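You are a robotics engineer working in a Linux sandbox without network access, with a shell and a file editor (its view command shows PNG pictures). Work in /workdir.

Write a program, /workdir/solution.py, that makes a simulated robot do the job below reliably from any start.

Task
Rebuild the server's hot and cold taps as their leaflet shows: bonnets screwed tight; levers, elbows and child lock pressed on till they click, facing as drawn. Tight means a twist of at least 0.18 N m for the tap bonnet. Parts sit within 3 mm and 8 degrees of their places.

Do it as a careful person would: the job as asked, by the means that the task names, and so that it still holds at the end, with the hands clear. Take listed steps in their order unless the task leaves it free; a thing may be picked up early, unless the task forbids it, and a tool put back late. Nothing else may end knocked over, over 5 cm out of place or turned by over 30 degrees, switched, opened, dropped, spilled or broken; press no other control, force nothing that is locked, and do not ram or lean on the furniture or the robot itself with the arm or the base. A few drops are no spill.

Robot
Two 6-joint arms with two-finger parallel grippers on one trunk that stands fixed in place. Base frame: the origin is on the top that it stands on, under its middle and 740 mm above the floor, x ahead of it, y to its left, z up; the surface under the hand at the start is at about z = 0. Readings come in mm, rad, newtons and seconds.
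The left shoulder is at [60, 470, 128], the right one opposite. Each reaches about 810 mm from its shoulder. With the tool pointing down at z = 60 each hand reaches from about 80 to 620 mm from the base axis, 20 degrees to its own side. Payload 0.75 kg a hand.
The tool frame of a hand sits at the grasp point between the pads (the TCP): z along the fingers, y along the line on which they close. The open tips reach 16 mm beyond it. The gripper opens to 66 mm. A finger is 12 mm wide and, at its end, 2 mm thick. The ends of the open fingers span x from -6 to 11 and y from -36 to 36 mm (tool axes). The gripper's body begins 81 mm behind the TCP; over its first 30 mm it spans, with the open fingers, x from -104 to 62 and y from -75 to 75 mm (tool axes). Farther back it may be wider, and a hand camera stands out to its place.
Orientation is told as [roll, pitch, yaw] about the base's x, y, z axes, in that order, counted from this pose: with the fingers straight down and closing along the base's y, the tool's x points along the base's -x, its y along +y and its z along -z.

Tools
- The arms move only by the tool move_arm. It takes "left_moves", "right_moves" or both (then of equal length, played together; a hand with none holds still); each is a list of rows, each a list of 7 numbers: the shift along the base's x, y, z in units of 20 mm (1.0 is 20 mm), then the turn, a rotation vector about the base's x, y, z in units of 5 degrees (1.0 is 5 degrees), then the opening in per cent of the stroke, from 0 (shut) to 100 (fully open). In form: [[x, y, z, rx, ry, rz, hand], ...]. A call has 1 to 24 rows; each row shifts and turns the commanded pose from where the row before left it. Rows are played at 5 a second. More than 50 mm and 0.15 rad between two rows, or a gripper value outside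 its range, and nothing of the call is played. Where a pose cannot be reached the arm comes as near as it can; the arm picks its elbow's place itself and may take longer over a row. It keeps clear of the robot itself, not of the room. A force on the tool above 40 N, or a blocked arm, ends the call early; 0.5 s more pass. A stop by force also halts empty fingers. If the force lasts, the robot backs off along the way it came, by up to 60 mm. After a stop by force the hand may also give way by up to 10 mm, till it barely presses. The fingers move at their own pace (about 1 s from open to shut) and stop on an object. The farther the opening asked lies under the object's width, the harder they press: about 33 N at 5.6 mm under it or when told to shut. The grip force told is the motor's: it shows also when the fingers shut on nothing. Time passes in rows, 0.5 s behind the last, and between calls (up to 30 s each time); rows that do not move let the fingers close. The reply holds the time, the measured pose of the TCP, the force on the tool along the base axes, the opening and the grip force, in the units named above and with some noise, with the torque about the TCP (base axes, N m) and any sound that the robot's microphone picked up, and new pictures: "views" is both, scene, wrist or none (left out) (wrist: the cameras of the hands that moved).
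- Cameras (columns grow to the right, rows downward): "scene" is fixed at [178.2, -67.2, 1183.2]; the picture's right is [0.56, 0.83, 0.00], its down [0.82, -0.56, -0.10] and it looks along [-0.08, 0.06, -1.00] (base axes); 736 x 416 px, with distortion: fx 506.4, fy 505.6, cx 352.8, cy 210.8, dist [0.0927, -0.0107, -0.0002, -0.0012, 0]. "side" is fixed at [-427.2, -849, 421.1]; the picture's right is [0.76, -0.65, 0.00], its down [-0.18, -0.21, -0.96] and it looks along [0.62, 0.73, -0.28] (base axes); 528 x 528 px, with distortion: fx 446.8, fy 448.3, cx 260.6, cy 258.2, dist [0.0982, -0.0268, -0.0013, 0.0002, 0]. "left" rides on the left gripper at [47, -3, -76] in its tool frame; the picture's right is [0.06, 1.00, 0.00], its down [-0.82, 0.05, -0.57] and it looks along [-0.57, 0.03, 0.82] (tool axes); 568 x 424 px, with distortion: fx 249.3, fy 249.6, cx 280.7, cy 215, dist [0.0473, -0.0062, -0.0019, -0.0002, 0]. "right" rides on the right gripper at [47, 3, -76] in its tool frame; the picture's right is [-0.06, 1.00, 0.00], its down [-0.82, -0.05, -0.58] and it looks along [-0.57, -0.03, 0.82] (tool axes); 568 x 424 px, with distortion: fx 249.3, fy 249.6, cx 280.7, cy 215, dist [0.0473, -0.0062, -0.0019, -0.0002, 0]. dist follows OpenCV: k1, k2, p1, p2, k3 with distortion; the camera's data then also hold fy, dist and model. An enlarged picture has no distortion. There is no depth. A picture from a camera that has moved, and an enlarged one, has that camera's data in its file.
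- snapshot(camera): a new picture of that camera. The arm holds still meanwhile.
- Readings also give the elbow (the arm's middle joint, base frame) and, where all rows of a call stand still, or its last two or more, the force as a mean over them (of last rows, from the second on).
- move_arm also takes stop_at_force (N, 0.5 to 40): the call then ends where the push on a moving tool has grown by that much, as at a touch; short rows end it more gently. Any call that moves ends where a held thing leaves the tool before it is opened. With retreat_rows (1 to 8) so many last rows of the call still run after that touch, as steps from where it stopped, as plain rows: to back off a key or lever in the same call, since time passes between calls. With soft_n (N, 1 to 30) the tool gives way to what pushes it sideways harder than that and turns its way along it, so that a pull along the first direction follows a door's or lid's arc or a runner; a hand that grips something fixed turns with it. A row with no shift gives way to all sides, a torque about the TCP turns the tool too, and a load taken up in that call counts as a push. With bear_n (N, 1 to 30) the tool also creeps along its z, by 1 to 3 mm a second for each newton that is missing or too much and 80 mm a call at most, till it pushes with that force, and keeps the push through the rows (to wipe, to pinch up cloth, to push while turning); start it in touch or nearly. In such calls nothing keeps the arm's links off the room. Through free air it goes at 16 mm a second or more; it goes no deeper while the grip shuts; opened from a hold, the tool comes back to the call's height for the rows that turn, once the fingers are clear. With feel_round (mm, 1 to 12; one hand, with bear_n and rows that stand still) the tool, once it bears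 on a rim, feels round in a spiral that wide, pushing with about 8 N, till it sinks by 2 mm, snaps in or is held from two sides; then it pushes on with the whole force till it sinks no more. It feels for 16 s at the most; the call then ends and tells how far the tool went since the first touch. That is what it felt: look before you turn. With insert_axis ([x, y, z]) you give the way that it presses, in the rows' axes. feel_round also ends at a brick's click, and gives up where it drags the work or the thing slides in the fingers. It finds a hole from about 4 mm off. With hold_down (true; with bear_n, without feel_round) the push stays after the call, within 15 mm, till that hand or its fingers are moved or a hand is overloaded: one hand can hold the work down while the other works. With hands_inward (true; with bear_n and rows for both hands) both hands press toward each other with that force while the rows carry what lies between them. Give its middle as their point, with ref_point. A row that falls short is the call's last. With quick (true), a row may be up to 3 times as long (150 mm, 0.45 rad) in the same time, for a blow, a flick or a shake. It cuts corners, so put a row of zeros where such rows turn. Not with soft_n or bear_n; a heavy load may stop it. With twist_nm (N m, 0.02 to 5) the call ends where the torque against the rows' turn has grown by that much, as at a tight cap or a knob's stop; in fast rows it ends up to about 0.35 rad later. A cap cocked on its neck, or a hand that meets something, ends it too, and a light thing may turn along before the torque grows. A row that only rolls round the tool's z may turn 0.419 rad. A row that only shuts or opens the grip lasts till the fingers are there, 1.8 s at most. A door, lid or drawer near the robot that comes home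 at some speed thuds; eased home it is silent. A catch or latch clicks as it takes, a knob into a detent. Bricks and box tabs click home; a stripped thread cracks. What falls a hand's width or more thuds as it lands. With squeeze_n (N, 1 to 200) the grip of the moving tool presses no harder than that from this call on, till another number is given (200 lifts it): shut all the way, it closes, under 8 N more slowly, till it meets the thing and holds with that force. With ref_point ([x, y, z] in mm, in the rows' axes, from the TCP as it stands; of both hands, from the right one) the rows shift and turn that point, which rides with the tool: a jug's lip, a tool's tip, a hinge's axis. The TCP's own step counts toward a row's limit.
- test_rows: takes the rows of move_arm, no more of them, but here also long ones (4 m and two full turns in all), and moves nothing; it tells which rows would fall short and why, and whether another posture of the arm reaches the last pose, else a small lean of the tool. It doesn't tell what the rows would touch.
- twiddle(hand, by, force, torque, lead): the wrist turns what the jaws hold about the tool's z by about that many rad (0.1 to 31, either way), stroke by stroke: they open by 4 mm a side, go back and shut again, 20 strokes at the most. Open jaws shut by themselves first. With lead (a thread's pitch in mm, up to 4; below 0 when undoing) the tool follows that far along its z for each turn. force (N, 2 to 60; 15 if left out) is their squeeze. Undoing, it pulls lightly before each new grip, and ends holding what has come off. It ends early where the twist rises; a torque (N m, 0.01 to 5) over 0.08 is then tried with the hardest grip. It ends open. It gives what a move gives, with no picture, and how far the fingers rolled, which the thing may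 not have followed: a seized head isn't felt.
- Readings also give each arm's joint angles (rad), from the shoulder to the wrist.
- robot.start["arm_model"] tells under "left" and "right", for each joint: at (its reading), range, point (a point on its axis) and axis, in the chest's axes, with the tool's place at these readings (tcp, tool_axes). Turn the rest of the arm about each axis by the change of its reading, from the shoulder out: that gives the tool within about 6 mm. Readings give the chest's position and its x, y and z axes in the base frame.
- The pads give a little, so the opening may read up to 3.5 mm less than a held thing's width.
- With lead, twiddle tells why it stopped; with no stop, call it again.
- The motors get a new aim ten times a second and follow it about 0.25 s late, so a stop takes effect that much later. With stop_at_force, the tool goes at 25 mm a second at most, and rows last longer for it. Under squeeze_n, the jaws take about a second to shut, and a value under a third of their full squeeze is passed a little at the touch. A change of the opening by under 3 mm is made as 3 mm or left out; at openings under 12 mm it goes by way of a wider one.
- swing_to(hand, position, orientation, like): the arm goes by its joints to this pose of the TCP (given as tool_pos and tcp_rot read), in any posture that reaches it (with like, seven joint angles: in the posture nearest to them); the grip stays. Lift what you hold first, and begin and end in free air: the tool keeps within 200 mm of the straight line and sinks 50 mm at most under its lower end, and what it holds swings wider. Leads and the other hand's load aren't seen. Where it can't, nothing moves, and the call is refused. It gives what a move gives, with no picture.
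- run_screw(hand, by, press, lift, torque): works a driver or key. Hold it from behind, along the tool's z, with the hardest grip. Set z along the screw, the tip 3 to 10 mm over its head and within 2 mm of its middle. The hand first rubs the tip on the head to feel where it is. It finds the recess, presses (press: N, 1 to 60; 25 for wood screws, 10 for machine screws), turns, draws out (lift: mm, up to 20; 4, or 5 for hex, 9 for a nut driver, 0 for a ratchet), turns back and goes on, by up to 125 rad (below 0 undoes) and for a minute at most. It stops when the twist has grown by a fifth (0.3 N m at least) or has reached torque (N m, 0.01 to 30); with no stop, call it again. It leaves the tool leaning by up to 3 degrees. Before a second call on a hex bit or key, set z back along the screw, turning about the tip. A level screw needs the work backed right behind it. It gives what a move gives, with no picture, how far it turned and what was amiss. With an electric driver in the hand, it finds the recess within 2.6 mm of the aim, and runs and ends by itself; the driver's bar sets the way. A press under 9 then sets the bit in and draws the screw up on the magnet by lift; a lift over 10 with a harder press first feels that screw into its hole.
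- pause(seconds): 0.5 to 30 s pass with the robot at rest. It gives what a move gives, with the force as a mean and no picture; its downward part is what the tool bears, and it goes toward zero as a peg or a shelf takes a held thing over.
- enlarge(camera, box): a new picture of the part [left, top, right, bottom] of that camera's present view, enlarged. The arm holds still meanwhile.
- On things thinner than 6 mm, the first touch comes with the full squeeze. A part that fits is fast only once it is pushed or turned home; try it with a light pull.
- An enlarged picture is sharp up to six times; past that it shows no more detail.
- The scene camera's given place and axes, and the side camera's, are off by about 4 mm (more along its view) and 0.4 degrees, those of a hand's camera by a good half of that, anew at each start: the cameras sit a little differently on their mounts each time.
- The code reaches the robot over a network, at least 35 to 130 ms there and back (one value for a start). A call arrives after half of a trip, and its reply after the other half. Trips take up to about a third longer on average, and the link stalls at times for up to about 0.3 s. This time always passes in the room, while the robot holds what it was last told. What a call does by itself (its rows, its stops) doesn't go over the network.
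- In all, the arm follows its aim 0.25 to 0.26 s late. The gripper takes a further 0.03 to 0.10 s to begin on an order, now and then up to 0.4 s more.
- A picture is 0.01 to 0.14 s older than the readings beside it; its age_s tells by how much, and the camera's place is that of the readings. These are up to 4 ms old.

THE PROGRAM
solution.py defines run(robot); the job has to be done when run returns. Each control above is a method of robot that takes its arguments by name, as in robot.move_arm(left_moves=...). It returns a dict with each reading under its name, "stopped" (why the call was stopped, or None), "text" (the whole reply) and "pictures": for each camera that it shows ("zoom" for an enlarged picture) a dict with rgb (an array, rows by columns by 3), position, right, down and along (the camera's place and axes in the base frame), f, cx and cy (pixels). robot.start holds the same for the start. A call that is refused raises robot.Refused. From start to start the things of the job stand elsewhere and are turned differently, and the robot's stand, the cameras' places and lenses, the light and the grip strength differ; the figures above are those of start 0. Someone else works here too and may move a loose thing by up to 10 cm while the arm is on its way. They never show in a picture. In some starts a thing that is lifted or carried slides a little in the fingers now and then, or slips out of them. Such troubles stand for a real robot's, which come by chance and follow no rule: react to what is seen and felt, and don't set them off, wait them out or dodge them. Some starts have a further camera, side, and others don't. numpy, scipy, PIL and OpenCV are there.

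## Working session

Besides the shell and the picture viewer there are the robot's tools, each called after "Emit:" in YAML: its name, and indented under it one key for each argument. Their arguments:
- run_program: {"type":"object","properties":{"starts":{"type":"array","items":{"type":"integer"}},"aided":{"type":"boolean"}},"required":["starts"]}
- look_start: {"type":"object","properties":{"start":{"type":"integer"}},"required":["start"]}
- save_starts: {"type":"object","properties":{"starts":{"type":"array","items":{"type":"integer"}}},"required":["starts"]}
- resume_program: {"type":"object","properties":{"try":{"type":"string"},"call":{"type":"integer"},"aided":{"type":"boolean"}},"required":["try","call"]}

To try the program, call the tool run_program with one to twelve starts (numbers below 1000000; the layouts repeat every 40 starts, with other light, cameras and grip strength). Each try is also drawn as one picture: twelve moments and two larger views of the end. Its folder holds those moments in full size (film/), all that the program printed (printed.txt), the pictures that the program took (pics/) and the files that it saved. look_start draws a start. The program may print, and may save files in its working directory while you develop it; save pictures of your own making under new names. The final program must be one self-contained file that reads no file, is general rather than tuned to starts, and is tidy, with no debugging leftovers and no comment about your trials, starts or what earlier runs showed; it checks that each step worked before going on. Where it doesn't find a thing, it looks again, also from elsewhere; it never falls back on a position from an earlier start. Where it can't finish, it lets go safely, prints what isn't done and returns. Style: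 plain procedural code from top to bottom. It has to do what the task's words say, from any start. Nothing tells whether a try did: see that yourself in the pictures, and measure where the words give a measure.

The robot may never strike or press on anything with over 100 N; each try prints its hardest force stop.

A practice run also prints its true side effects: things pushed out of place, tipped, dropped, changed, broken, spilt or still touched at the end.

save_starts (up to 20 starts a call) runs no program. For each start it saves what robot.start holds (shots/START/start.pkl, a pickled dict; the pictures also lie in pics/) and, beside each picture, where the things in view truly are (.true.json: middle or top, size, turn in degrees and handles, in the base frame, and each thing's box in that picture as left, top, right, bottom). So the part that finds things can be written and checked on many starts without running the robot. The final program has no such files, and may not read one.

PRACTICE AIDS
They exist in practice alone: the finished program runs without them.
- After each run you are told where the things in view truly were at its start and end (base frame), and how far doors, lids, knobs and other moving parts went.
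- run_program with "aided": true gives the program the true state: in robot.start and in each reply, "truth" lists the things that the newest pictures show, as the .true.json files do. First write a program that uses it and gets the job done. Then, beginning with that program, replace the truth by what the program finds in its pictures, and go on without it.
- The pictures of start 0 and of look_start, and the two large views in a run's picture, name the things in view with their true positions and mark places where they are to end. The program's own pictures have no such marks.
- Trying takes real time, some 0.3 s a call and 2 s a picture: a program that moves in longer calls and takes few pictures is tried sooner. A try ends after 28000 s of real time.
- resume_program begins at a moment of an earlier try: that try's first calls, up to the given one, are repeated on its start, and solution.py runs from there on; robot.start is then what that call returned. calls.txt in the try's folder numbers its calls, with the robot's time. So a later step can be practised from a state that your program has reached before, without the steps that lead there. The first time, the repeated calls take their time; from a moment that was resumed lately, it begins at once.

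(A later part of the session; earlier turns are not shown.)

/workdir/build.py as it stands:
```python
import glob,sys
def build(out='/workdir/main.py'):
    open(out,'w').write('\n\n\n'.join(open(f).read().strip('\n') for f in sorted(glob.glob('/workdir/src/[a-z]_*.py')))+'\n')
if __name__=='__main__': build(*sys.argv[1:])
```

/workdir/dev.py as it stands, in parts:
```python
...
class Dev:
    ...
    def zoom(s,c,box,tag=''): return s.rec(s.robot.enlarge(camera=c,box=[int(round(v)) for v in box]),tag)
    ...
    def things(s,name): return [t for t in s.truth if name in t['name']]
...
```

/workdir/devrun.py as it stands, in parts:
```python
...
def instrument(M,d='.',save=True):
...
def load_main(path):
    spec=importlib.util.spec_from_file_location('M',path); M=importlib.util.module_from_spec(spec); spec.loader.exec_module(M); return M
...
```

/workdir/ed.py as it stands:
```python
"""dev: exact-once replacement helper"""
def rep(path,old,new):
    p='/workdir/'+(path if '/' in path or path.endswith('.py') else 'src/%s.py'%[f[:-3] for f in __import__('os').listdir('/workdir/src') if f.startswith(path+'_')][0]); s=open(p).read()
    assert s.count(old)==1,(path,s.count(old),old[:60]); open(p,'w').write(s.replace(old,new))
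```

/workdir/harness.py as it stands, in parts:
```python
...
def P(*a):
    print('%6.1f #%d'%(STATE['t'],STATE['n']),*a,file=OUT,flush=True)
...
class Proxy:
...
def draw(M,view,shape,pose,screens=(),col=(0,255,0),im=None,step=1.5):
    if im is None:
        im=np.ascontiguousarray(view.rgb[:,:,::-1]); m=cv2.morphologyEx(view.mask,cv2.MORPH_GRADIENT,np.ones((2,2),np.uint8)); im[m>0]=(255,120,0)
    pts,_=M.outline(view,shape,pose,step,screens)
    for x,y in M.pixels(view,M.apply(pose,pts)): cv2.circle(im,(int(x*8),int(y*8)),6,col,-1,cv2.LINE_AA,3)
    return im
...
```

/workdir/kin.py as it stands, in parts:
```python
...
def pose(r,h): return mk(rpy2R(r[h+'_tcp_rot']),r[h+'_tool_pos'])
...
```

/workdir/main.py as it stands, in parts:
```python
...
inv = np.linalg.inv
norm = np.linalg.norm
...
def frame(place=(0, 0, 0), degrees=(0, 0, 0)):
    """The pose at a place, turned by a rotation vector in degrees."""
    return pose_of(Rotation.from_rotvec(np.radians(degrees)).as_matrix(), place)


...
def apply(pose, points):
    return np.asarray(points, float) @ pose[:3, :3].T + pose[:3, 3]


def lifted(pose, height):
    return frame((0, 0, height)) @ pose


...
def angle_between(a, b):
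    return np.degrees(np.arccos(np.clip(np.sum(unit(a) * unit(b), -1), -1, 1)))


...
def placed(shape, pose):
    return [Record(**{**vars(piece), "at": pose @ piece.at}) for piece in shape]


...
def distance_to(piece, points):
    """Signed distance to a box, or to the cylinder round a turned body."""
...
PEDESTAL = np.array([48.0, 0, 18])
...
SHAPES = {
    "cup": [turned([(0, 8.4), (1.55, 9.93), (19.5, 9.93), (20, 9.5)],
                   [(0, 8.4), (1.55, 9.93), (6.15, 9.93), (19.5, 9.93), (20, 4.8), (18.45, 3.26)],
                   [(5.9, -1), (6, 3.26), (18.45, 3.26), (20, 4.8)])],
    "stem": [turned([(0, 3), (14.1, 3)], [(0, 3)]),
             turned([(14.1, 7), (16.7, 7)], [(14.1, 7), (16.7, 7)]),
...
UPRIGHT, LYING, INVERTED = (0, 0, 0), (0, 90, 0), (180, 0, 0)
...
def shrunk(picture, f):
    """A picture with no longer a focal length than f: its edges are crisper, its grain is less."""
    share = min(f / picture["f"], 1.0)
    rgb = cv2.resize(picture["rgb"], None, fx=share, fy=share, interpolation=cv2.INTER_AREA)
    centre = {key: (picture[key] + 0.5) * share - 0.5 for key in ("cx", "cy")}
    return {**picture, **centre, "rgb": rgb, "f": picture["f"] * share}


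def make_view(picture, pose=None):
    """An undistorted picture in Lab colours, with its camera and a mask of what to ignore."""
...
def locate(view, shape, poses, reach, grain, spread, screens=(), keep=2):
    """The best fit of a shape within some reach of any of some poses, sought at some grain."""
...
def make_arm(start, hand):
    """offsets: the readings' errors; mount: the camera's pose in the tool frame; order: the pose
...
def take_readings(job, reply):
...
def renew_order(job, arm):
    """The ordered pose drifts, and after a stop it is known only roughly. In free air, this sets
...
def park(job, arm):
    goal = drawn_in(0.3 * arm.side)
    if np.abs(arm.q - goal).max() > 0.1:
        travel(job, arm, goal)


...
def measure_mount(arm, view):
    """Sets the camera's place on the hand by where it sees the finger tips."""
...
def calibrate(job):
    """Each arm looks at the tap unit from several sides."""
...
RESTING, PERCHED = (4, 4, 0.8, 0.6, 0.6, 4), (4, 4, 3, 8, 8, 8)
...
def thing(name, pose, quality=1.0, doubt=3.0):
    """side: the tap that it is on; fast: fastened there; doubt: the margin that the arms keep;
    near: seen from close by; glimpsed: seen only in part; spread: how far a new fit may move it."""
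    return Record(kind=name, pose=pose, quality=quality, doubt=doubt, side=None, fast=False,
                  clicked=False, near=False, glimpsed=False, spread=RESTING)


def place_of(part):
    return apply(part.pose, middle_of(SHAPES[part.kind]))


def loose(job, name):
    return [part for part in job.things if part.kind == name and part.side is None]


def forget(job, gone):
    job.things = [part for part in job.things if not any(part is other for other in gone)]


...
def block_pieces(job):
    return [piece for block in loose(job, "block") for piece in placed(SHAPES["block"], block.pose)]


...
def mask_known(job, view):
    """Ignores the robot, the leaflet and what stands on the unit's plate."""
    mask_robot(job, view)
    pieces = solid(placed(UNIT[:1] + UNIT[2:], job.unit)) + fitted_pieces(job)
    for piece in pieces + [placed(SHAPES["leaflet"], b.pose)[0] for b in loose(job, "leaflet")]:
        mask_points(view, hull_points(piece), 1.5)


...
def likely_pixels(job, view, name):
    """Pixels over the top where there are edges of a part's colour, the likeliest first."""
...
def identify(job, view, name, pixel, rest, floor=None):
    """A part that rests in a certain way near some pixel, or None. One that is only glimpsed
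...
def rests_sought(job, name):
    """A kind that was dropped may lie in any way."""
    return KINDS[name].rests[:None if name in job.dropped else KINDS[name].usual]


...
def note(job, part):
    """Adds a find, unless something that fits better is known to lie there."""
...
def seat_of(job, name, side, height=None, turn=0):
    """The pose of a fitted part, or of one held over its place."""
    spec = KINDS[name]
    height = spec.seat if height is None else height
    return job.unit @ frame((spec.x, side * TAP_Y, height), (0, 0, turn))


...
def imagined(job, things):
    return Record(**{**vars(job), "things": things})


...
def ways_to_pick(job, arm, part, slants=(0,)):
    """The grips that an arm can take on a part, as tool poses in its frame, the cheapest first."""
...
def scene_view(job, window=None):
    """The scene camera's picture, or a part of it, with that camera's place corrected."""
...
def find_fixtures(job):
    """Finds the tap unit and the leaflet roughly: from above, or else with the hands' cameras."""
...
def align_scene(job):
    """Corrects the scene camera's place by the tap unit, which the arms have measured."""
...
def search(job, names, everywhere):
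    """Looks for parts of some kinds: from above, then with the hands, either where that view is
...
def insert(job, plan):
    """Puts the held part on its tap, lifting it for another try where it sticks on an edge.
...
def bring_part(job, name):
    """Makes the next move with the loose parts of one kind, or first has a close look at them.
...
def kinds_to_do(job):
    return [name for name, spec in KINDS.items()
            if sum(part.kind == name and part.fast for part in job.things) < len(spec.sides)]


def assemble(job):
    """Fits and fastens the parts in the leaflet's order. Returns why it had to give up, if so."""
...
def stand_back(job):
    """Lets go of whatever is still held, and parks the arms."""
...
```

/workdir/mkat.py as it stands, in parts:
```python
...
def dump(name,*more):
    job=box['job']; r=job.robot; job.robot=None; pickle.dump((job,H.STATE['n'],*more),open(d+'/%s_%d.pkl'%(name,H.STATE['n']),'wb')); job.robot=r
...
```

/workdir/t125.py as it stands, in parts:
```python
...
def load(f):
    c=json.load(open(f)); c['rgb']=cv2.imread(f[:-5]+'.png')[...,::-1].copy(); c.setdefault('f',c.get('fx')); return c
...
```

```bash
cd /workdir && cat > exp23.py <<'EOF'
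import sys; sys.path.insert(0,'/workdir')
import devrun, harness as H, pickle, shutil, traceback, numpy as np
def run(robot):
    shutil.copy('/workdir/main.py','main_used.py'); M=devrun.load_main('main_used.py')
    now=robot.start; robot=H.Proxy(robot); devrun.instrument(M); H.STATE['n']=321; H.STATE['stop']='bonnet'
    start=pickle.load(open('/workdir/shots/2128/start.pkl','rb'))
    job=M.Record(robot=robot,arms=[M.make_arm(start,h) for h in M.HANDS],unit=None,things=[],scene=None,scene_shift=np.eye(4),dropped={'ring'},found_empty=[],failed_grips=[],clicks=0,in_hand=None)
    try:
        M.take_readings(job,start)
        for arm in job.arms: M.measure_mount(arm,M.make_view(start['pictures'][arm.hand]))
        M.take_readings(job,now)
        for arm in job.arms: M.renew_order(job,arm)
        assert M.find_fixtures(job) and M.calibrate(job)
        for arm in job.arms: M.park(job,arm)
        job.scene=M.align_scene(job)
        for name in ('cup','stem','spring','ring'):
            for side in (1,-1):
                if (name,side)==('ring',1): continue
                t=M.thing(name,M.seat_of(job,name,side),doubt=0.5); t.side=side; t.fast=True; job.things.append(t)
        job.things.append(M.thing('block',M.frame((370,161,0),(0,0,79)),0.65,0.5))
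        H.STATE['stop']='ring'; M.kinds_to_do(job); H.STATE['stop']='bonnet'
        M.search(job,['ring'],False)
        H.P([(t.kind,np.round(M.place_of(t),1).tolist(),round(t.quality,2)) for t in job.things if t.kind in('block','ring')])
        M.bring_part(job,'ring')
        H.P([(t.kind,np.round(M.place_of(t),1).tolist(),round(t.quality,2)) for t in job.things if t.kind in('block','ring')])
        job.robot=None; pickle.dump(job,open('after.pkl','wb')); job.robot=robot
    except Exception: H.P(traceback.format_exc()); print(traceback.format_exc()[-400:])
EOF
cp exp23.py solution.py; sed -n 1,60p src/f_calibration.py | grep -n "def " ; grep -n "def measure_mount" -A22 src/*.py | head -40
```

```text
4:def measure_mount(arm, view):
17:def unit_corners(job):
21:def pointing(arm, target, lean, roll, in_tool):
28:def sight_unit(job, arm, first):
47:def adjust(job, sightings, rough):
49:    def unpack(x):
52:    def misfit(x):
src/f_calibration.py:4:def measure_mount(arm, view):
src/f_calibration.py-5-    """Sets the camera's place on the hand by where it sees the finger tips."""
src/f_calibration.py-6-    view.pose, view.mask = arm.given_mount, np.zeros_like(view.mask)
src/f_calibration.py-7-    shape = [drawn(points) for points in finger_points(FINGER_EDGE, arm.width)]
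src/f_calibration.py-8-    tips = frame((0, 0, 16))
src/f_calibration.py-9-    _, shift = best_shift(view, shape, np.eye(4), view.f / 10, view.f / 249, 1.0)
src/f_calibration.py-10-    found = fit(view, shape, np.eye(4), tips, (5, 5, 5, 0.2, 0.2, 0.2),
src/f_calibration.py-11-                swung(view, np.eye(4), tips[:3, 3], shift), step=0.7)
src/f_calibration.py-12-    if found.quality > 0.6:
src/f_calibration.py-13-        arm.mount = inv(found.pose) @ arm.given_mount
src/f_calibration.py-14-    return found.quality > 0.6
src/f_calibration.py-15-
src/f_calibration.py-16-
src/f_calibration.py-17-def unit_corners(job):
src/f_calibration.py-18-    return apply(job.unit, [(x, y, z) for x in (-40, 96) for y in (-120, 120) for z in (0, 80)])
src/f_calibration.py-19-
src/f_calibration.py-20-
src/f_calibration.py-21-def pointing(arm, target, lean, roll, in_tool):
src/f_calibration.py-22-    """The tool leaning away from the shoulder, with a target at some place in its frame."""
src/f_calibration.py-23-    outward = heading(target - arm.shoulder)
src/f_calibration.py-24-    pose = frame(target, (0, 0, outward)) @ frame(degrees=(0, -lean, 0))
src/f_calibration.py-25-    return pose @ frame(degrees=(0, 0, roll)) @ pose_of(FINGERS_DOWN, 0) @ frame(-np.array(in_tool))
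src/f_calibration.py-26-
```

Emit:
resume_program:
  try: "082_start2128"
  call: 321
  aided: true

```text
start 2128: the program ran to its end; ended at 581 s after 49 calls; force stops 0; side effects: none; picture: runs/084_start2128/film.png
truly, at the start (base frame, mm): valve cup middle [219.0, -21.0, 10.0], turned 167.0 degrees; valve stem middle [92.0, -54.0, 26.0], turned -141.0 degrees; valve spring middle [464.0, 233.0, 8.0], turned 21.0 degrees; sealing ring middle [379.0, 208.0, 21.0], turned -101.0 degrees; valve cup middle [283.0, -382.0, 10.0], turned 32.0 degrees; valve stem middle [454.0, -84.0, 26.0], turned 143.0 degrees; valve spring middle [278.0, -206.0, 8.0], turned 99.0 degrees; sealing ring middle [404.0, -352.0, 21.0], turned -105.0 degrees; tap bonnet middle [222.0, -144.0, 12.0], turned -131.0 degrees; red tap lever middle [154.0, -346.0, 13.0], turned 60.0 degrees; inlet elbow middle [137.0, 99.0, 8.0], turned 63.0 degrees; tap bonnet middle [206.0, -266.0, 12.0], turned -165.0 degrees; blue tap lever middle [315.0, 350.0, 10.0], turned -35.0 degrees; inlet elbow middle [114.0, -197.0, 8.0], turned -114.0 degrees; child lock button middle [117.0, -7.0, 7.0], turned -63.0 degrees; tap parts block middle [370.0, 161.0, 10.0], turned -101.0 degrees
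truly, at the end (base frame, mm): valve cup middle [292.0, -12.0, 60.0], turned -161.0 degrees; valve stem middle [292.0, -11.0, 82.0], turned -148.0 degrees; valve spring middle [291.0, -12.0, 81.0], turned -5.0 degrees; sealing ring middle [376.0, 171.0, 15.0], turned -78.0 degrees; valve cup middle [292.0, -108.0, 60.0], turned 82.0 degrees; valve stem middle [293.0, -108.0, 82.0], turned 162.0 degrees; valve spring middle [294.0, -108.0, 81.0], turned 102.0 degrees; sealing ring middle [292.0, -107.0, 69.0], turned -61.0 degrees; tap bonnet middle [222.0, -144.0, 12.0], turned -131.0 degrees; red tap lever middle [154.0, -346.0, 13.0], turned 60.0 degrees; inlet elbow middle [137.0, 99.0, 8.0], turned 63.0 degrees; tap bonnet middle [206.0, -266.0, 12.0], turned -165.0 degrees; blue tap lever middle [315.0, 350.0, 10.0], turned -35.0 degrees; inlet elbow middle [114.0, -197.0, 8.0], turned -114.0 degrees; child lock button middle [117.0, -7.0, 7.0], turned -63.0 degrees; tap parts block middle [369.0, 160.0, 10.0], turned -101.0 degrees
```

```bash
cd /workdir && cp good_082.py solution.py; ls runs | tail -2; cat runs/083*/out.txt | cut -c1-300
```

```text
082_start2229
084_start2128cat: 'runs/083*/out.txt': No such file or directory
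```

```bash
cd /workdir && cat runs/084*/out.txt | cut -c1-400; ls runs/084* runs/084*/fits; cat runs/084*/printed.txt | tail -5
```

```text
 533.7 #352 CALIB True [299.7, -64.2, -0.0] [[-0.2, 1.1, -1.3, 0.1, -1.6, 4.5], [0.4, 0.6, -0.3, -3.3, -1.1, 2.2]]
 540.0 #355 STEP ring cpu 5
 540.0 #367 SEARCHED ['ring'] missing [] ['ring[385, 167, 10] q0.67']
 540.0 #367 [('ring', [299.4, -112.2, 68.5], 1.0), ('block', [370.0, 161.0, 9.0], 0.65), ('ring', [384.8, 166.8, 10.0], np.float64(0.67))]
 580.5 #370  closer ring[385, 167, 10] q0.67 -> ['ring[386, 167, 11] q0.68n'] pic1
 580.5 #370 [('ring', [299.4, -112.2, 68.5], 1.0), ('block', [370.0, 161.0, 9.0], 0.65), ('ring', [385.8, 167.1, 10.9], np.float64(0.68))]
runs/084_start2128:
__pycache__
after.pkl
calls.pkl
calls.txt
ck_ring.pkl
film
film.png
fits
held.pkl
main_used.py
out.txt
pics
printed.txt
solution.py

runs/084_start2128/fits:
001.jpg
```

```bash
cd /workdir && cat > t131.py <<'EOF'
import sys,glob,json,cv2,pickle,numpy as np,time
import main as S, harness as H
from t125 import load,num
run='runs/084_start2128'
job=pickle.load(open(run+'/after.pkl','rb')); arm=job.arms[0]
f=sorted(glob.glob(run+'/pics/*zoom.json'),key=num); f=[x for x in f if 'true' not in x][-1]
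c=load(f); view=S.make_view(S.shrunk(c,560),arm.pose@arm.mount)
b=S.loose(job,'block')[0]; r=S.loose(job,'ring')[0]
fb=S.locate(view,S.SHAPES['block'],[b.pose],15,1.5,(5,5,.5,.3,.3,3)); print('block',fb.quality,np.round(fb.pose[:3,3],1)); b.pose=fb.pose
print('in block',np.round(S.apply(S.inv(b.pose),S.place_of(r)),1))
print('ways',len(S.ways_to_pick(job,arm,r)))
ims=[H.draw(S,view,S.SHAPES['ring'],r.pose,(),step=2)]
for sp in (S.RESTING,S.PERCHED):
  for h in (0,4):
    t=time.time(); fo=S.locate(view,S.SHAPES['ring'],[S.lifted(r.pose,h)],6,0.6,sp)
    print(sp,h,'q%.2f'%fo.quality,np.round(S.apply(S.inv(b.pose),S.apply(fo.pose,(0,0,2.5))),1),'tilt %.0f'%S.angle_between(fo.pose[:3,2],[0,0,1]),np.round((S.inv(b.pose)@fo.pose)[:3,2],2),'%.1fs'%(time.time()-t))
    p=S.thing('ring',fo.pose); j=S.imagined(job,[t for t in job.things if t is not r]+[p])
    w=S.ways_to_pick(j,arm,p); print('   ways',len(w),[(round(x.cost,1),x.sort) for x in w[:2]])
ims.append(H.draw(S,view,S.SHAPES['ring'],fo.pose,(),step=2)); ims.append(H.draw(S,view,S.SHAPES['block'],b.pose,(),step=2))
cv2.imwrite('tmp/a.png',np.hstack([cv2.resize(i,(450,450)) for i in ims]))
EOF
time ./py t131.py; grep -n "def locate" -A28 src/c_vision.py;  grep -n "^def fit" -A42 src/c_vision.py
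```

```text
block 0.5634694610483384 [379.2 156.4  -0.1]
in block [11.8 -4.3 11. ]
ways 337
(4, 4, 0.8, 0.6, 0.6, 4) 0 q0.63 [11.8 -4.2 11.7] tilt 1 [0.   0.01 1.  ] 0.0s
   ways 372 [(np.float64(0.9), (0, np.float64(0.0), 0)), (np.float64(0.9), (0, np.float64(0.0), 0))]
(4, 4, 0.8, 0.6, 0.6, 4) 4 q0.63 [12.1 -4.1 14.1] tilt 0 [0.   0.01 1.  ] 0.0s
   ways 417 [(np.float64(0.4), (0, np.float64(0.0), 0)), (np.float64(0.5), (0, np.float64(0.0), 0))]
(4, 4, 3, 8, 8, 8) 0 q0.83 [11.9 -3.9 13.7] tilt 10 [0.18 0.01 0.98] 0.0s
   ways 392 [(np.float64(0.7), (0, np.float64(15.0), 0)), (np.float64(0.7), (0, np.float64(7.5), 0))]
(4, 4, 3, 8, 8, 8) 4 q0.82 [12.  -3.9 13.9] tilt 10 [0.18 0.   0.98] 0.0s
   ways 394 [(np.float64(0.7), (0, np.float64(15.0), 0)), (np.float64(0.7), (0, np.float64(7.5), 0))]
188:def locate(view, shape, poses, reach, grain, spread, screens=(), keep=2):
189-    """The best fit of a shape within some reach of any of some poses, sought at some grain."""
190-    centre, trials = middle_of(shape), []
191-    for pose in poses:
192-        middle = apply(pose, centre)
193-        scale = scale_at(view, middle)
194-        shrink = int(np.clip(round(grain * scale), 1, 6))
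195-        score, shift = best_shift(view, shape, pose, reach * scale, shrink, 1.5 * grain, screens)
196-        trials.append((score, slid(view, pose, middle, shift), shrink))
197-    trials.sort(key=lambda trial: -trial[0])
198-    fits = [fit(view, shape, pose, frame(apply(pose, centre)), spread, None,
199-                np.maximum(shrink * np.array([2, 1.5, 1, 0.6, 0, 0]), 1), grain, screens)
200-            for _, pose, shrink in trials[:keep]]
201-    return max(fits, key=lambda found: found.quality * min(found.count / 30, 1))
102:def fit(view, shape, pose, about, spread, start=None, widths=(6, 4, 2.5, 1.5, 1, 1), step=1.0,
103-        screens=()):
104-    """Moves a shape from its expected pose till its outline lies on the picture's edges.
105-
106-    The spread (3 x mm, 3 x degrees) tells how well that pose is known, along and round the axes
107-    of the frame `about`. The quality is the share of the outline that found an edge.
108-    """
109-    local = inv(about) @ pose
110-    shape = placed(shape, local)
111-    now = about if start is None else start @ inv(local)
112-    prior = np.diag(np.r_[spread[:3], np.radians(spread[3:])] ** -2.0)
113-    for i, width in enumerate(widths):
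114-        if i % 2 == 0 or i == len(widths) - 1:
115-            points, directions = outline(view, shape, now, step, screens)
116-        if len(points) < 8:
117-            return Record(pose=pose, quality=0.0, count=0, covariance=inv(prior))
118-        u, normals = pixel_normals(view, now, points, directions)
119-        offset, weight = nearest_edges(view, u, normals, width)
120-        seen_from = inv(view.pose) @ now
121-        p = apply(seen_from, points)
122-        pull = np.c_[normals, -np.sum(normals * p[:, :2], 1) / p[:, 2]] * view.f / p[:, 2:]
123-        pull = pull @ seen_from[:3, :3]
124-        jacobian = np.c_[pull, np.cross(points, pull)]
125-        so_far, x = six_of(inv(about) @ now), np.zeros(6)
126-        for scale in (width, width, width / 2, width / 2, width / 2):
127-            w = weight / (1 + ((offset - jacobian @ x) / scale) ** 2) ** 2 / (2 * width ** 2)
128-            information = jacobian.T @ (jacobian * w[:, None]) + prior
129-            x = np.linalg.solve(information, jacobian.T @ (w * offset) - prior @ so_far)
130-        now = now @ motion(x)
131-    quality = float(np.mean(weight * np.exp(-0.5 * (offset - jacobian @ x) ** 2)))
132-    return Record(pose=now @ local, quality=quality, count=len(points),
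133-                  covariance=inv(information))
134-
135-
136-def edge_responses(view, shrink):
137-    """How much each pixel of the shrunk picture looks like an edge, for eight directions."""
138-    if shrink not in view.responses:
139-        image = cv2.resize(view.lab, None, fx=1 / shrink, fy=1 / shrink,
140-                           interpolation=cv2.INTER_AREA)
141-        gx, gy = cv2.Sobel(image, -1, 1, 0) / 8, cv2.Sobel(image, -1, 0, 1) / 8
142-        xx, xy, yy = (gx * gx).sum(2), (gx * gy).sum(2), (gy * gy).sum(2)
143-        layers, faint = [], (3 / shade_gain(image[..., 0])) ** 2
144-        for a in np.arange(8) * np.pi / 8:
real	0m2.396s
user	0m2.026s
sys	0m0.299s
```

View /workdir/tmp/a.png

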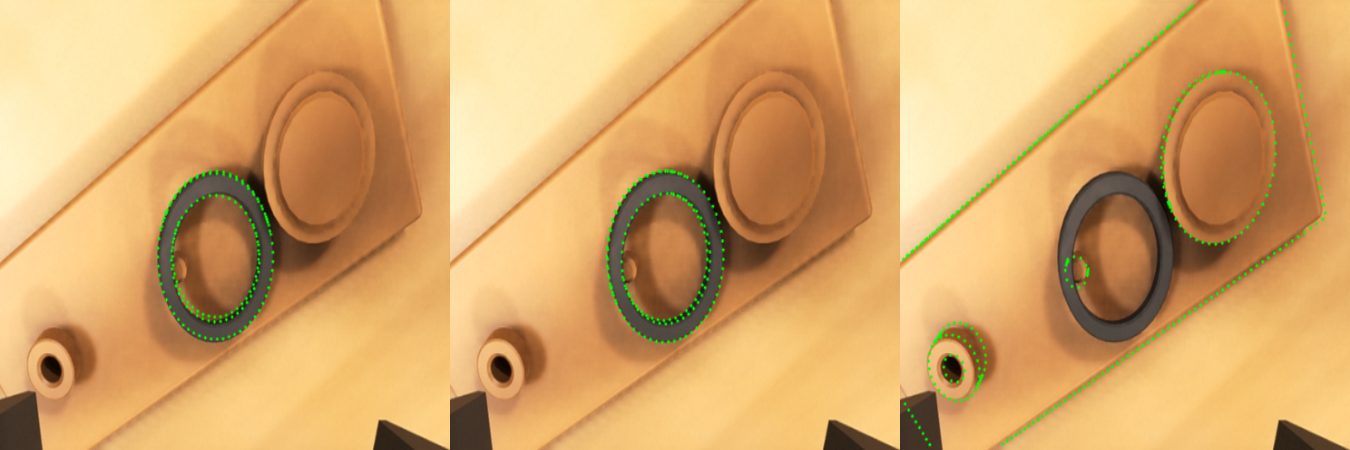

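```bash
cd /workdir && cat > tmp/e.py <<'EOF'
from ed import rep
rep('g','''def identify_ring(job, view, pixel):
    """A ring lies on a block's pedestal, or else lower. Notes that block."""
    ring = identify(job, view, "ring", pixel, UPRIGHT, PEDESTAL[2])
    if ring:
        centre = ring.pose[:3, 3]
        poses = [frame(centre, (0, 0, turn)) @ frame(-PEDESTAL) for turn in range(0, 360, 5)]
        found = locate(view, SHAPES["block"], poses, 3, 2.0, (3, 3, 0.5, 0.3, 0.3, 3),
                       placed(SHAPES["ring"], ring.pose))
        if found.quality > 0.36 and found.count > 120:
            note(job, thing("block", found.pose, found.quality * min(found.count / 250, 1), 0.5))
        if any(norm(apply(block.pose, PEDESTAL) - centre) < 12 for block in loose(job, "block")):
            return ring
    lower = [identify(job, view, "ring", pixel, rest) for rest in rests_sought(job, "ring")]
    ring = max(filter(None, [ring] + lower), key=lambda ring: ring.quality, default=None)
    if ring:
        ring.quality *= 0.8
    return ring
''','''def note_block(job, view, ring):
    """Notes the block that has a ring on its pedestal, unless a known one beside it fits better."""
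    def best_of(poses):
        return locate(view, SHAPES["block"], poses, 3, 2.0, (3, 3, 0.5, 0.3, 0.3, 3),
                      placed(SHAPES["ring"], ring.pose))

    centre = ring.pose[:3, 3]
    found = best_of([frame(centre, (0, 0, turn)) @ frame(-PEDESTAL) for turn in range(0, 360, 5)])
    rivals = [best_of([block.pose]).quality for block in loose(job, "block")
              if 12 < norm(apply(block.pose, PEDESTAL) - centre) < 150]
    if found.quality > max([0.36] + rivals) and found.count > 120:
        note(job, thing("block", found.pose, found.quality * min(found.count / 250, 1), 0.5))


def identify_ring(job, view, pixel):
    """A ring lies on a block's pedestal, or else lower; there it may lean on the block."""
    ring = identify(job, view, "ring", pixel, UPRIGHT, PEDESTAL[2])
    if ring:
        note_block(job, view, ring)
        if any(norm(apply(block.pose, PEDESTAL) - ring.pose[:3, 3]) < 12
               for block in loose(job, "block")):
            return ring
    lower = [identify(job, view, "ring", pixel, rest) for rest in rests_sought(job, "ring")]
    ring = max(filter(None, [ring] + lower), key=lambda ring: ring.quality, default=None)
    if ring:
        ring.quality *= 0.8
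        if any(distance_to(piece, place_of(ring)) < 18 for piece in block_pieces(job)):
            ring.spread = PERCHED
            ring.pose = locate(view, SHAPES["ring"], [ring.pose], 3, 0.6, PERCHED).pose
    return ring
''')
EOF
./py tmp/e.py && python build.py && awk 'length>100' main.py && cat > t132.py <<'EOF'
import sys,glob,json,cv2,pickle,numpy as np,importlib.util
import main as S, t130, devrun
from t125 import load,num
O=devrun.load_main('good_082.py')
run='runs/082_start2128'
job=t130.mk(); base=list(job.things)
loc=S.locate
def L(view,shape,poses,*a,**k):
    r=loc(view,shape,poses,*a,**k)
    if shape is S.SHAPES['block']: print('      block',len(poses),'q%.2f n%d'%(r.quality,r.count),np.round(r.pose[:2,3]))
    return r
for n in (370,395,423,448):
  for M in (O,S):
    job.things=list(base); v=S.make_view(load(run+'/pics/%d_zoom.json'%n))
    b=loc(v,S.SHAPES['block'],[S.frame((370,161,0),(0,0,79))],15,2,(5,5,.5,.3,.3,3)); job.things.append(S.thing('block',b.pose,0.6,0.5))
    S.locate=L
    M.mask_known(job,v)
    rs=[M.identify_ring(job,v,px) for px in M.likely_pixels(job,v,'ring')]
    S.locate=loc
    print(n,'old' if M is O else 'new',[(np.round(S.place_of(t)).tolist(),round(float(t.quality),2),round(float(S.angle_between(t.pose[:3,2],[0,0,1])))) for t in rs if t],len(S.loose(job,'block')),'blocks')
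# hand picture
run='runs/084_start2128'
job=pickle.load(open(run+'/after.pkl','rb')); arm=job.arms[0]
f=sorted(glob.glob(run+'/pics/*zoom.json'),key=num); f=[x for x in f if 'true' not in x][-1]
view=S.make_view(S.shrunk(load(f),560),arm.pose@arm.mount); b=S.loose(job,'block')[0]
b.pose=S.locate(view,S.SHAPES['block'],[b.pose],15,1.5,(5,5,.5,.3,.3,3)).pose; S.forget(job,S.loose(job,'ring')); S.locate=L
S.mask_known(job,view); rs=[S.identify_ring(job,view,px) for px in S.likely_pixels(job,view,'ring')]
print('hand',[(np.round(S.place_of(t)).tolist(),round(float(t.quality),2),round(float(S.angle_between(t.pose[:3,2],[0,0,1])))) for t in rs if t],len(S.loose(job,'block')),'blocks')
EOF
time ./py t132.py
```

```text
370 old [([376.0, 177.0, 20.0], 0.83, 0)] 2 blocks
      block 72 q0.53 n289 [383. 226.]
      block 1 q0.63 n478 [372. 166.]
370 new [([378.0, 177.0, 10.0], 0.67, 5)] 1 blocks
395 old [([376.0, 177.0, 20.0], 0.83, 0)] 2 blocks
      block 72 q0.51 n282 [383. 226.]
      block 1 q0.63 n478 [372. 166.]
395 new [([378.0, 177.0, 10.0], 0.67, 4)] 1 blocks
423 old [([376.0, 177.0, 20.0], 0.83, 0)] 2 blocks
      block 72 q0.53 n289 [383. 226.]
      block 1 q0.62 n478 [371. 166.]
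423 new [([378.0, 177.0, 10.0], 0.66, 4)] 1 blocks
448 old [([376.0, 177.0, 20.0], 0.83, 0)] 2 blocks
      block 72 q0.52 n285 [383. 226.]
      block 1 q0.62 n478 [372. 166.]
448 new [([378.0, 177.0, 9.0], 0.67, 4)] 1 blocks
hand [([385.0, 167.0, 14.0], 0.48, 10)] 1 blocks
real	0m15.666s
user	0m15.129s
sys	0m0.217s
```

```bash
cd /workdir && cat > tmp/e.py <<'EOF'
from ed import rep
rep('g','''    def best_of(poses):
        return locate(view, SHAPES["block"], poses, 3, 2.0, (3, 3, 0.5, 0.3, 0.3, 3),
                      placed(SHAPES["ring"], ring.pose))

    centre = ring.pose[:3, 3]
    found = best_of([frame(centre, (0, 0, turn)) @ frame(-PEDESTAL) for turn in range(0, 360, 5)])
    rivals = [best_of([block.pose]).quality for block in loose(job, "block")
              if 12 < norm(apply(block.pose, PEDESTAL) - centre) < 150]
    if found.quality > max([0.36] + rivals) and found.count > 120:
''','''    centre = ring.pose[:3, 3]
    guesses = [[frame(centre, (0, 0, turn)) @ frame(-PEDESTAL) for turn in range(0, 360, 5)]]
    guesses += [[block.pose] for block in loose(job, "block")
                if 12 < norm(apply(block.pose, PEDESTAL) - centre) < 150]
    fits = [locate(view, SHAPES["block"], poses, 3, 2.0, (3, 3, 0.5, 0.3, 0.3, 3),
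                   placed(SHAPES["ring"], ring.pose)) for poses in guesses]
    found = max(fits, key=lambda found: found.quality * (found.count > 120))
    if found.quality > 0.36 and found.count > 120:
''')
EOF
./py tmp/e.py && python build.py && awk 'length>100' main.py; ./py t132.py | grep -v "  block"
python - <<'EOF'
s=open('/workdir/exp23.py').read()
a=s.index("        job.things.append(M.thing('block'"); b=s.index("    except Exception")
s=s[:a]+'''        v=M.scene_view(job); b=M.locate(v,M.SHAPES['block'],[M.frame((378,157,0),(0,0,79))],12,2,(5,5,.5,.3,.3,3)); H.P('block',b.quality,b.pose[:3,3])
        job.things.append(M.thing('block',b.pose,0.6,0.5))
        H.P(M.assemble(job))
        H.P([(t.kind,np.round(M.place_of(t),1).tolist(),round(t.quality,2)) for t in job.things if t.kind in('block','ring')])
        M.stand_back(job)
'''+s[b:]
open('/workdir/exp24.py','w').write(s)
EOF
cp exp24.py solution.py
```

```text
370 old [([376.0, 177.0, 20.0], 0.83, 0)] 2 blocks
370 new [([378.0, 177.0, 10.0], 0.67, 5)] 1 blocks
395 old [([376.0, 177.0, 20.0], 0.83, 0)] 2 blocks
395 new [([378.0, 177.0, 10.0], 0.67, 4)] 1 blocks
423 old [([376.0, 177.0, 20.0], 0.83, 0)] 2 blocks
423 new [([378.0, 177.0, 10.0], 0.66, 4)] 1 blocks
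448 old [([376.0, 177.0, 20.0], 0.83, 0)] 2 blocks
448 new [([378.0, 177.0, 9.0], 0.67, 4)] 1 blocks
hand [([385.0, 167.0, 14.0], 0.48, 10)] 1 blocks
```

Emit:
resume_program:
  try: "082_start2128"
  call: 321
  aided: true

```text
start 2128: the program ran to its end; ended at 657 s after 94 calls; force stops 0; side effects: none; picture: runs/085_start2128/film.png
truly, at the start (base frame, mm): valve cup middle [219.0, -21.0, 10.0], turned 167.0 degrees; valve stem middle [92.0, -54.0, 26.0], turned -141.0 degrees; valve spring middle [464.0, 233.0, 8.0], turned 21.0 degrees; sealing ring middle [379.0, 208.0, 21.0], turned -101.0 degrees; valve cup middle [283.0, -382.0, 10.0], turned 32.0 degrees; valve stem middle [454.0, -84.0, 26.0], turned 143.0 degrees; valve spring middle [278.0, -206.0, 8.0], turned 99.0 degrees; sealing ring middle [404.0, -352.0, 21.0], turned -105.0 degrees; tap bonnet middle [222.0, -144.0, 12.0], turned -131.0 degrees; red tap lever middle [154.0, -346.0, 13.0], turned 60.0 degrees; inlet elbow middle [137.0, 99.0, 8.0], turned 63.0 degrees; tap bonnet middle [206.0, -266.0, 12.0], turned -165.0 degrees; blue tap lever middle [315.0, 350.0, 10.0], turned -35.0 degrees; inlet elbow middle [114.0, -197.0, 8.0], turned -114.0 degrees; child lock button middle [117.0, -7.0, 7.0], turned -63.0 degrees; tap parts block middle [370.0, 161.0, 10.0], turned -101.0 degrees
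truly, at the end (base frame, mm): valve cup middle [292.0, -12.0, 60.0], turned -161.0 degrees; valve stem middle [292.0, -11.0, 82.0], turned -148.0 degrees; valve spring middle [291.0, -12.0, 81.0], turned -5.0 degrees; sealing ring middle [292.0, -12.0, 69.0], turned -18.0 degrees; valve stem middle [293.0, -108.0, 82.0], turned 162.0 degrees; valve spring middle [294.0, -108.0, 81.0], turned 102.0 degrees; sealing ring middle [292.0, -107.0, 69.0], turned -61.0 degrees; tap bonnet middle [222.0, -144.0, 12.0], turned -131.0 degrees; red tap lever middle [154.0, -346.0, 13.0], turned 60.0 degrees; inlet elbow middle [137.0, 99.0, 8.0], turned 63.0 degrees; tap bonnet middle [206.0, -266.0, 12.0], turned -165.0 degrees; blue tap lever middle [315.0, 350.0, 10.0], turned -35.0 degrees; inlet elbow middle [114.0, -197.0, 8.0], turned -114.0 degrees; child lock button middle [117.0, -7.0, 7.0], turned -63.0 degrees; tap parts block middle [416.0, -305.0, 10.0], turned -105.0 degrees; hanging peg middle [373.0, 847.0, 46.0], turned -90.0 degrees
```

```bash
cd /workdir && cp good_082.py solution.py; d=$(ls -d runs/08* | tail -1); echo $d; cat $d/out.txt | cut -c1-260
```

```text
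runs/085_start2128
 534.7 #352 CALIB True [299.2, -63.9, -0.0] [[-0.3, 1.0, -1.1, 0.2, -1.7, 4.3], [0.5, 0.7, -0.3, -3.4, -1.1, 2.2]]
 541.2 #356 block 0.6593388664604505 [375.74 155.37   0.02]
 541.2 #356 STEP ring cpu 6
 541.2 #356 STRAYS ring
 554.1 #362   INSPECT ring 1 False q1.00 col0.00 [0.0, 0.0, -0.0] tilt0 turn0 us q0.87 [0.5, 0.6, -1.5] pic1 TRUE [292, -107] z[66, 71] yaw-61 tilt0
 563.1 #377 SEARCHED ['ring'] missing [] ['ring[384, 167, 9] q0.67']
 608.5 #380  closer ring[384, 167, 9] q0.67 -> ['ring[385, 168, 13] q0.68n'] pic2
 608.5 #380 == ring[385, 168, 13] q0.68n side 1 left cost 3.5 1.1 sort [0, 0, 0] q [-0.7, 0.4, 1.7, -0.2, 0.9, 1.3]
 615.0 #383   look True q0.85 col0.96 d [0.3, 0.1, 0.6] pic3
 617.1 #385   look True q0.80 col1.00 d [0.2, 1.1, -0.6] pic4
 622.6 #390   grip w4.8 f10.3 miss [0.5, 0.4]
 625.7 #393   held q0.86 w4.8 d [-0.6, 0.1, 0.7] [1, 0, 0] pic5 
 631.8 #396   held q0.83 w4.8 d [0.0, -0.0, 0.2] [0, 0, 0] pic6 
 633.2 #398   held q0.84 w4.8 d [0.0, 0.0, -0.2] [0, 0, 0] pic7 
 635.1 #400   held q0.82 w4.8 d [-0.0, -0.0, 0.0] [0, 0, 0] pic8 
 641.4 #406   ring at [-0.1, 0.2, -0.9] lean 5 w4.8 us q0.81 [0.1, 0.3, -0.9]
 648.5 #412   INSPECT ring 1 True q0.74 col0.97 [-0.0, 0.2, -1.0] tilt0 turn0 us q0.75 [-0.1, 0.2, 0.1] pic9 TRUE [292, -12] z[66, 71] yaw-18 tilt0
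 648.5 #412 STEP bonnet cpu 49
 648.5 #412 ASSEMBLED None
 648.5 #412 None
 648.5 #412 [('ring', [298.9, -111.9, 68.5], 1.0), ('block', [377.5, 156.1, 9.0], 0.61), ('ring', [299.4, -15.6, 67.6], 0.74)]
```

```bash
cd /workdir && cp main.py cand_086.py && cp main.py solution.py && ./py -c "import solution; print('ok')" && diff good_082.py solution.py
```

```text
ok
1326a1327,1339
> def note_block(job, view, ring):
>     """Notes the block that has a ring on its pedestal, unless a known one beside it fits better."""
>     centre = ring.pose[:3, 3]
>     guesses = [[frame(centre, (0, 0, turn)) @ frame(-PEDESTAL) for turn in range(0, 360, 5)]]
>     guesses += [[block.pose] for block in loose(job, "block")
>                 if 12 < norm(apply(block.pose, PEDESTAL) - centre) < 150]
>     fits = [locate(view, SHAPES["block"], poses, 3, 2.0, (3, 3, 0.5, 0.3, 0.3, 3),
>                    placed(SHAPES["ring"], ring.pose)) for poses in guesses]
>     found = max(fits, key=lambda found: found.quality * (found.count > 120))
>     if found.quality > 0.36 and found.count > 120:
>         note(job, thing("block", found.pose, found.quality * min(found.count / 250, 1), 0.5))
> 
> 
1328c1341
<     """A ring lies on a block's pedestal, or else lower. Notes that block."""
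---
>     """A ring lies on a block's pedestal, or else lower; there it may lean on the block."""
1331,1337c1344,1346
<         centre = ring.pose[:3, 3]
<         poses = [frame(centre, (0, 0, turn)) @ frame(-PEDESTAL) for turn in range(0, 360, 5)]
<         found = locate(view, SHAPES["block"], poses, 3, 2.0, (3, 3, 0.5, 0.3, 0.3, 3),
<                        placed(SHAPES["ring"], ring.pose))
<         if found.quality > 0.36 and found.count > 120:
<             note(job, thing("block", found.pose, found.quality * min(found.count / 250, 1), 0.5))
<         if any(norm(apply(block.pose, PEDESTAL) - centre) < 12 for block in loose(job, "block")):
---
>         note_block(job, view, ring)
>         if any(norm(apply(block.pose, PEDESTAL) - ring.pose[:3, 3]) < 12
>                for block in loose(job, "block")):
1342a1352,1354
>         if any(distance_to(piece, place_of(ring)) < 18 for piece in block_pieces(job)):
>             ring.spread = PERCHED
>             ring.pose = locate(view, SHAPES["ring"], [ring.pose], 3, 0.6, PERCHED).pose
```

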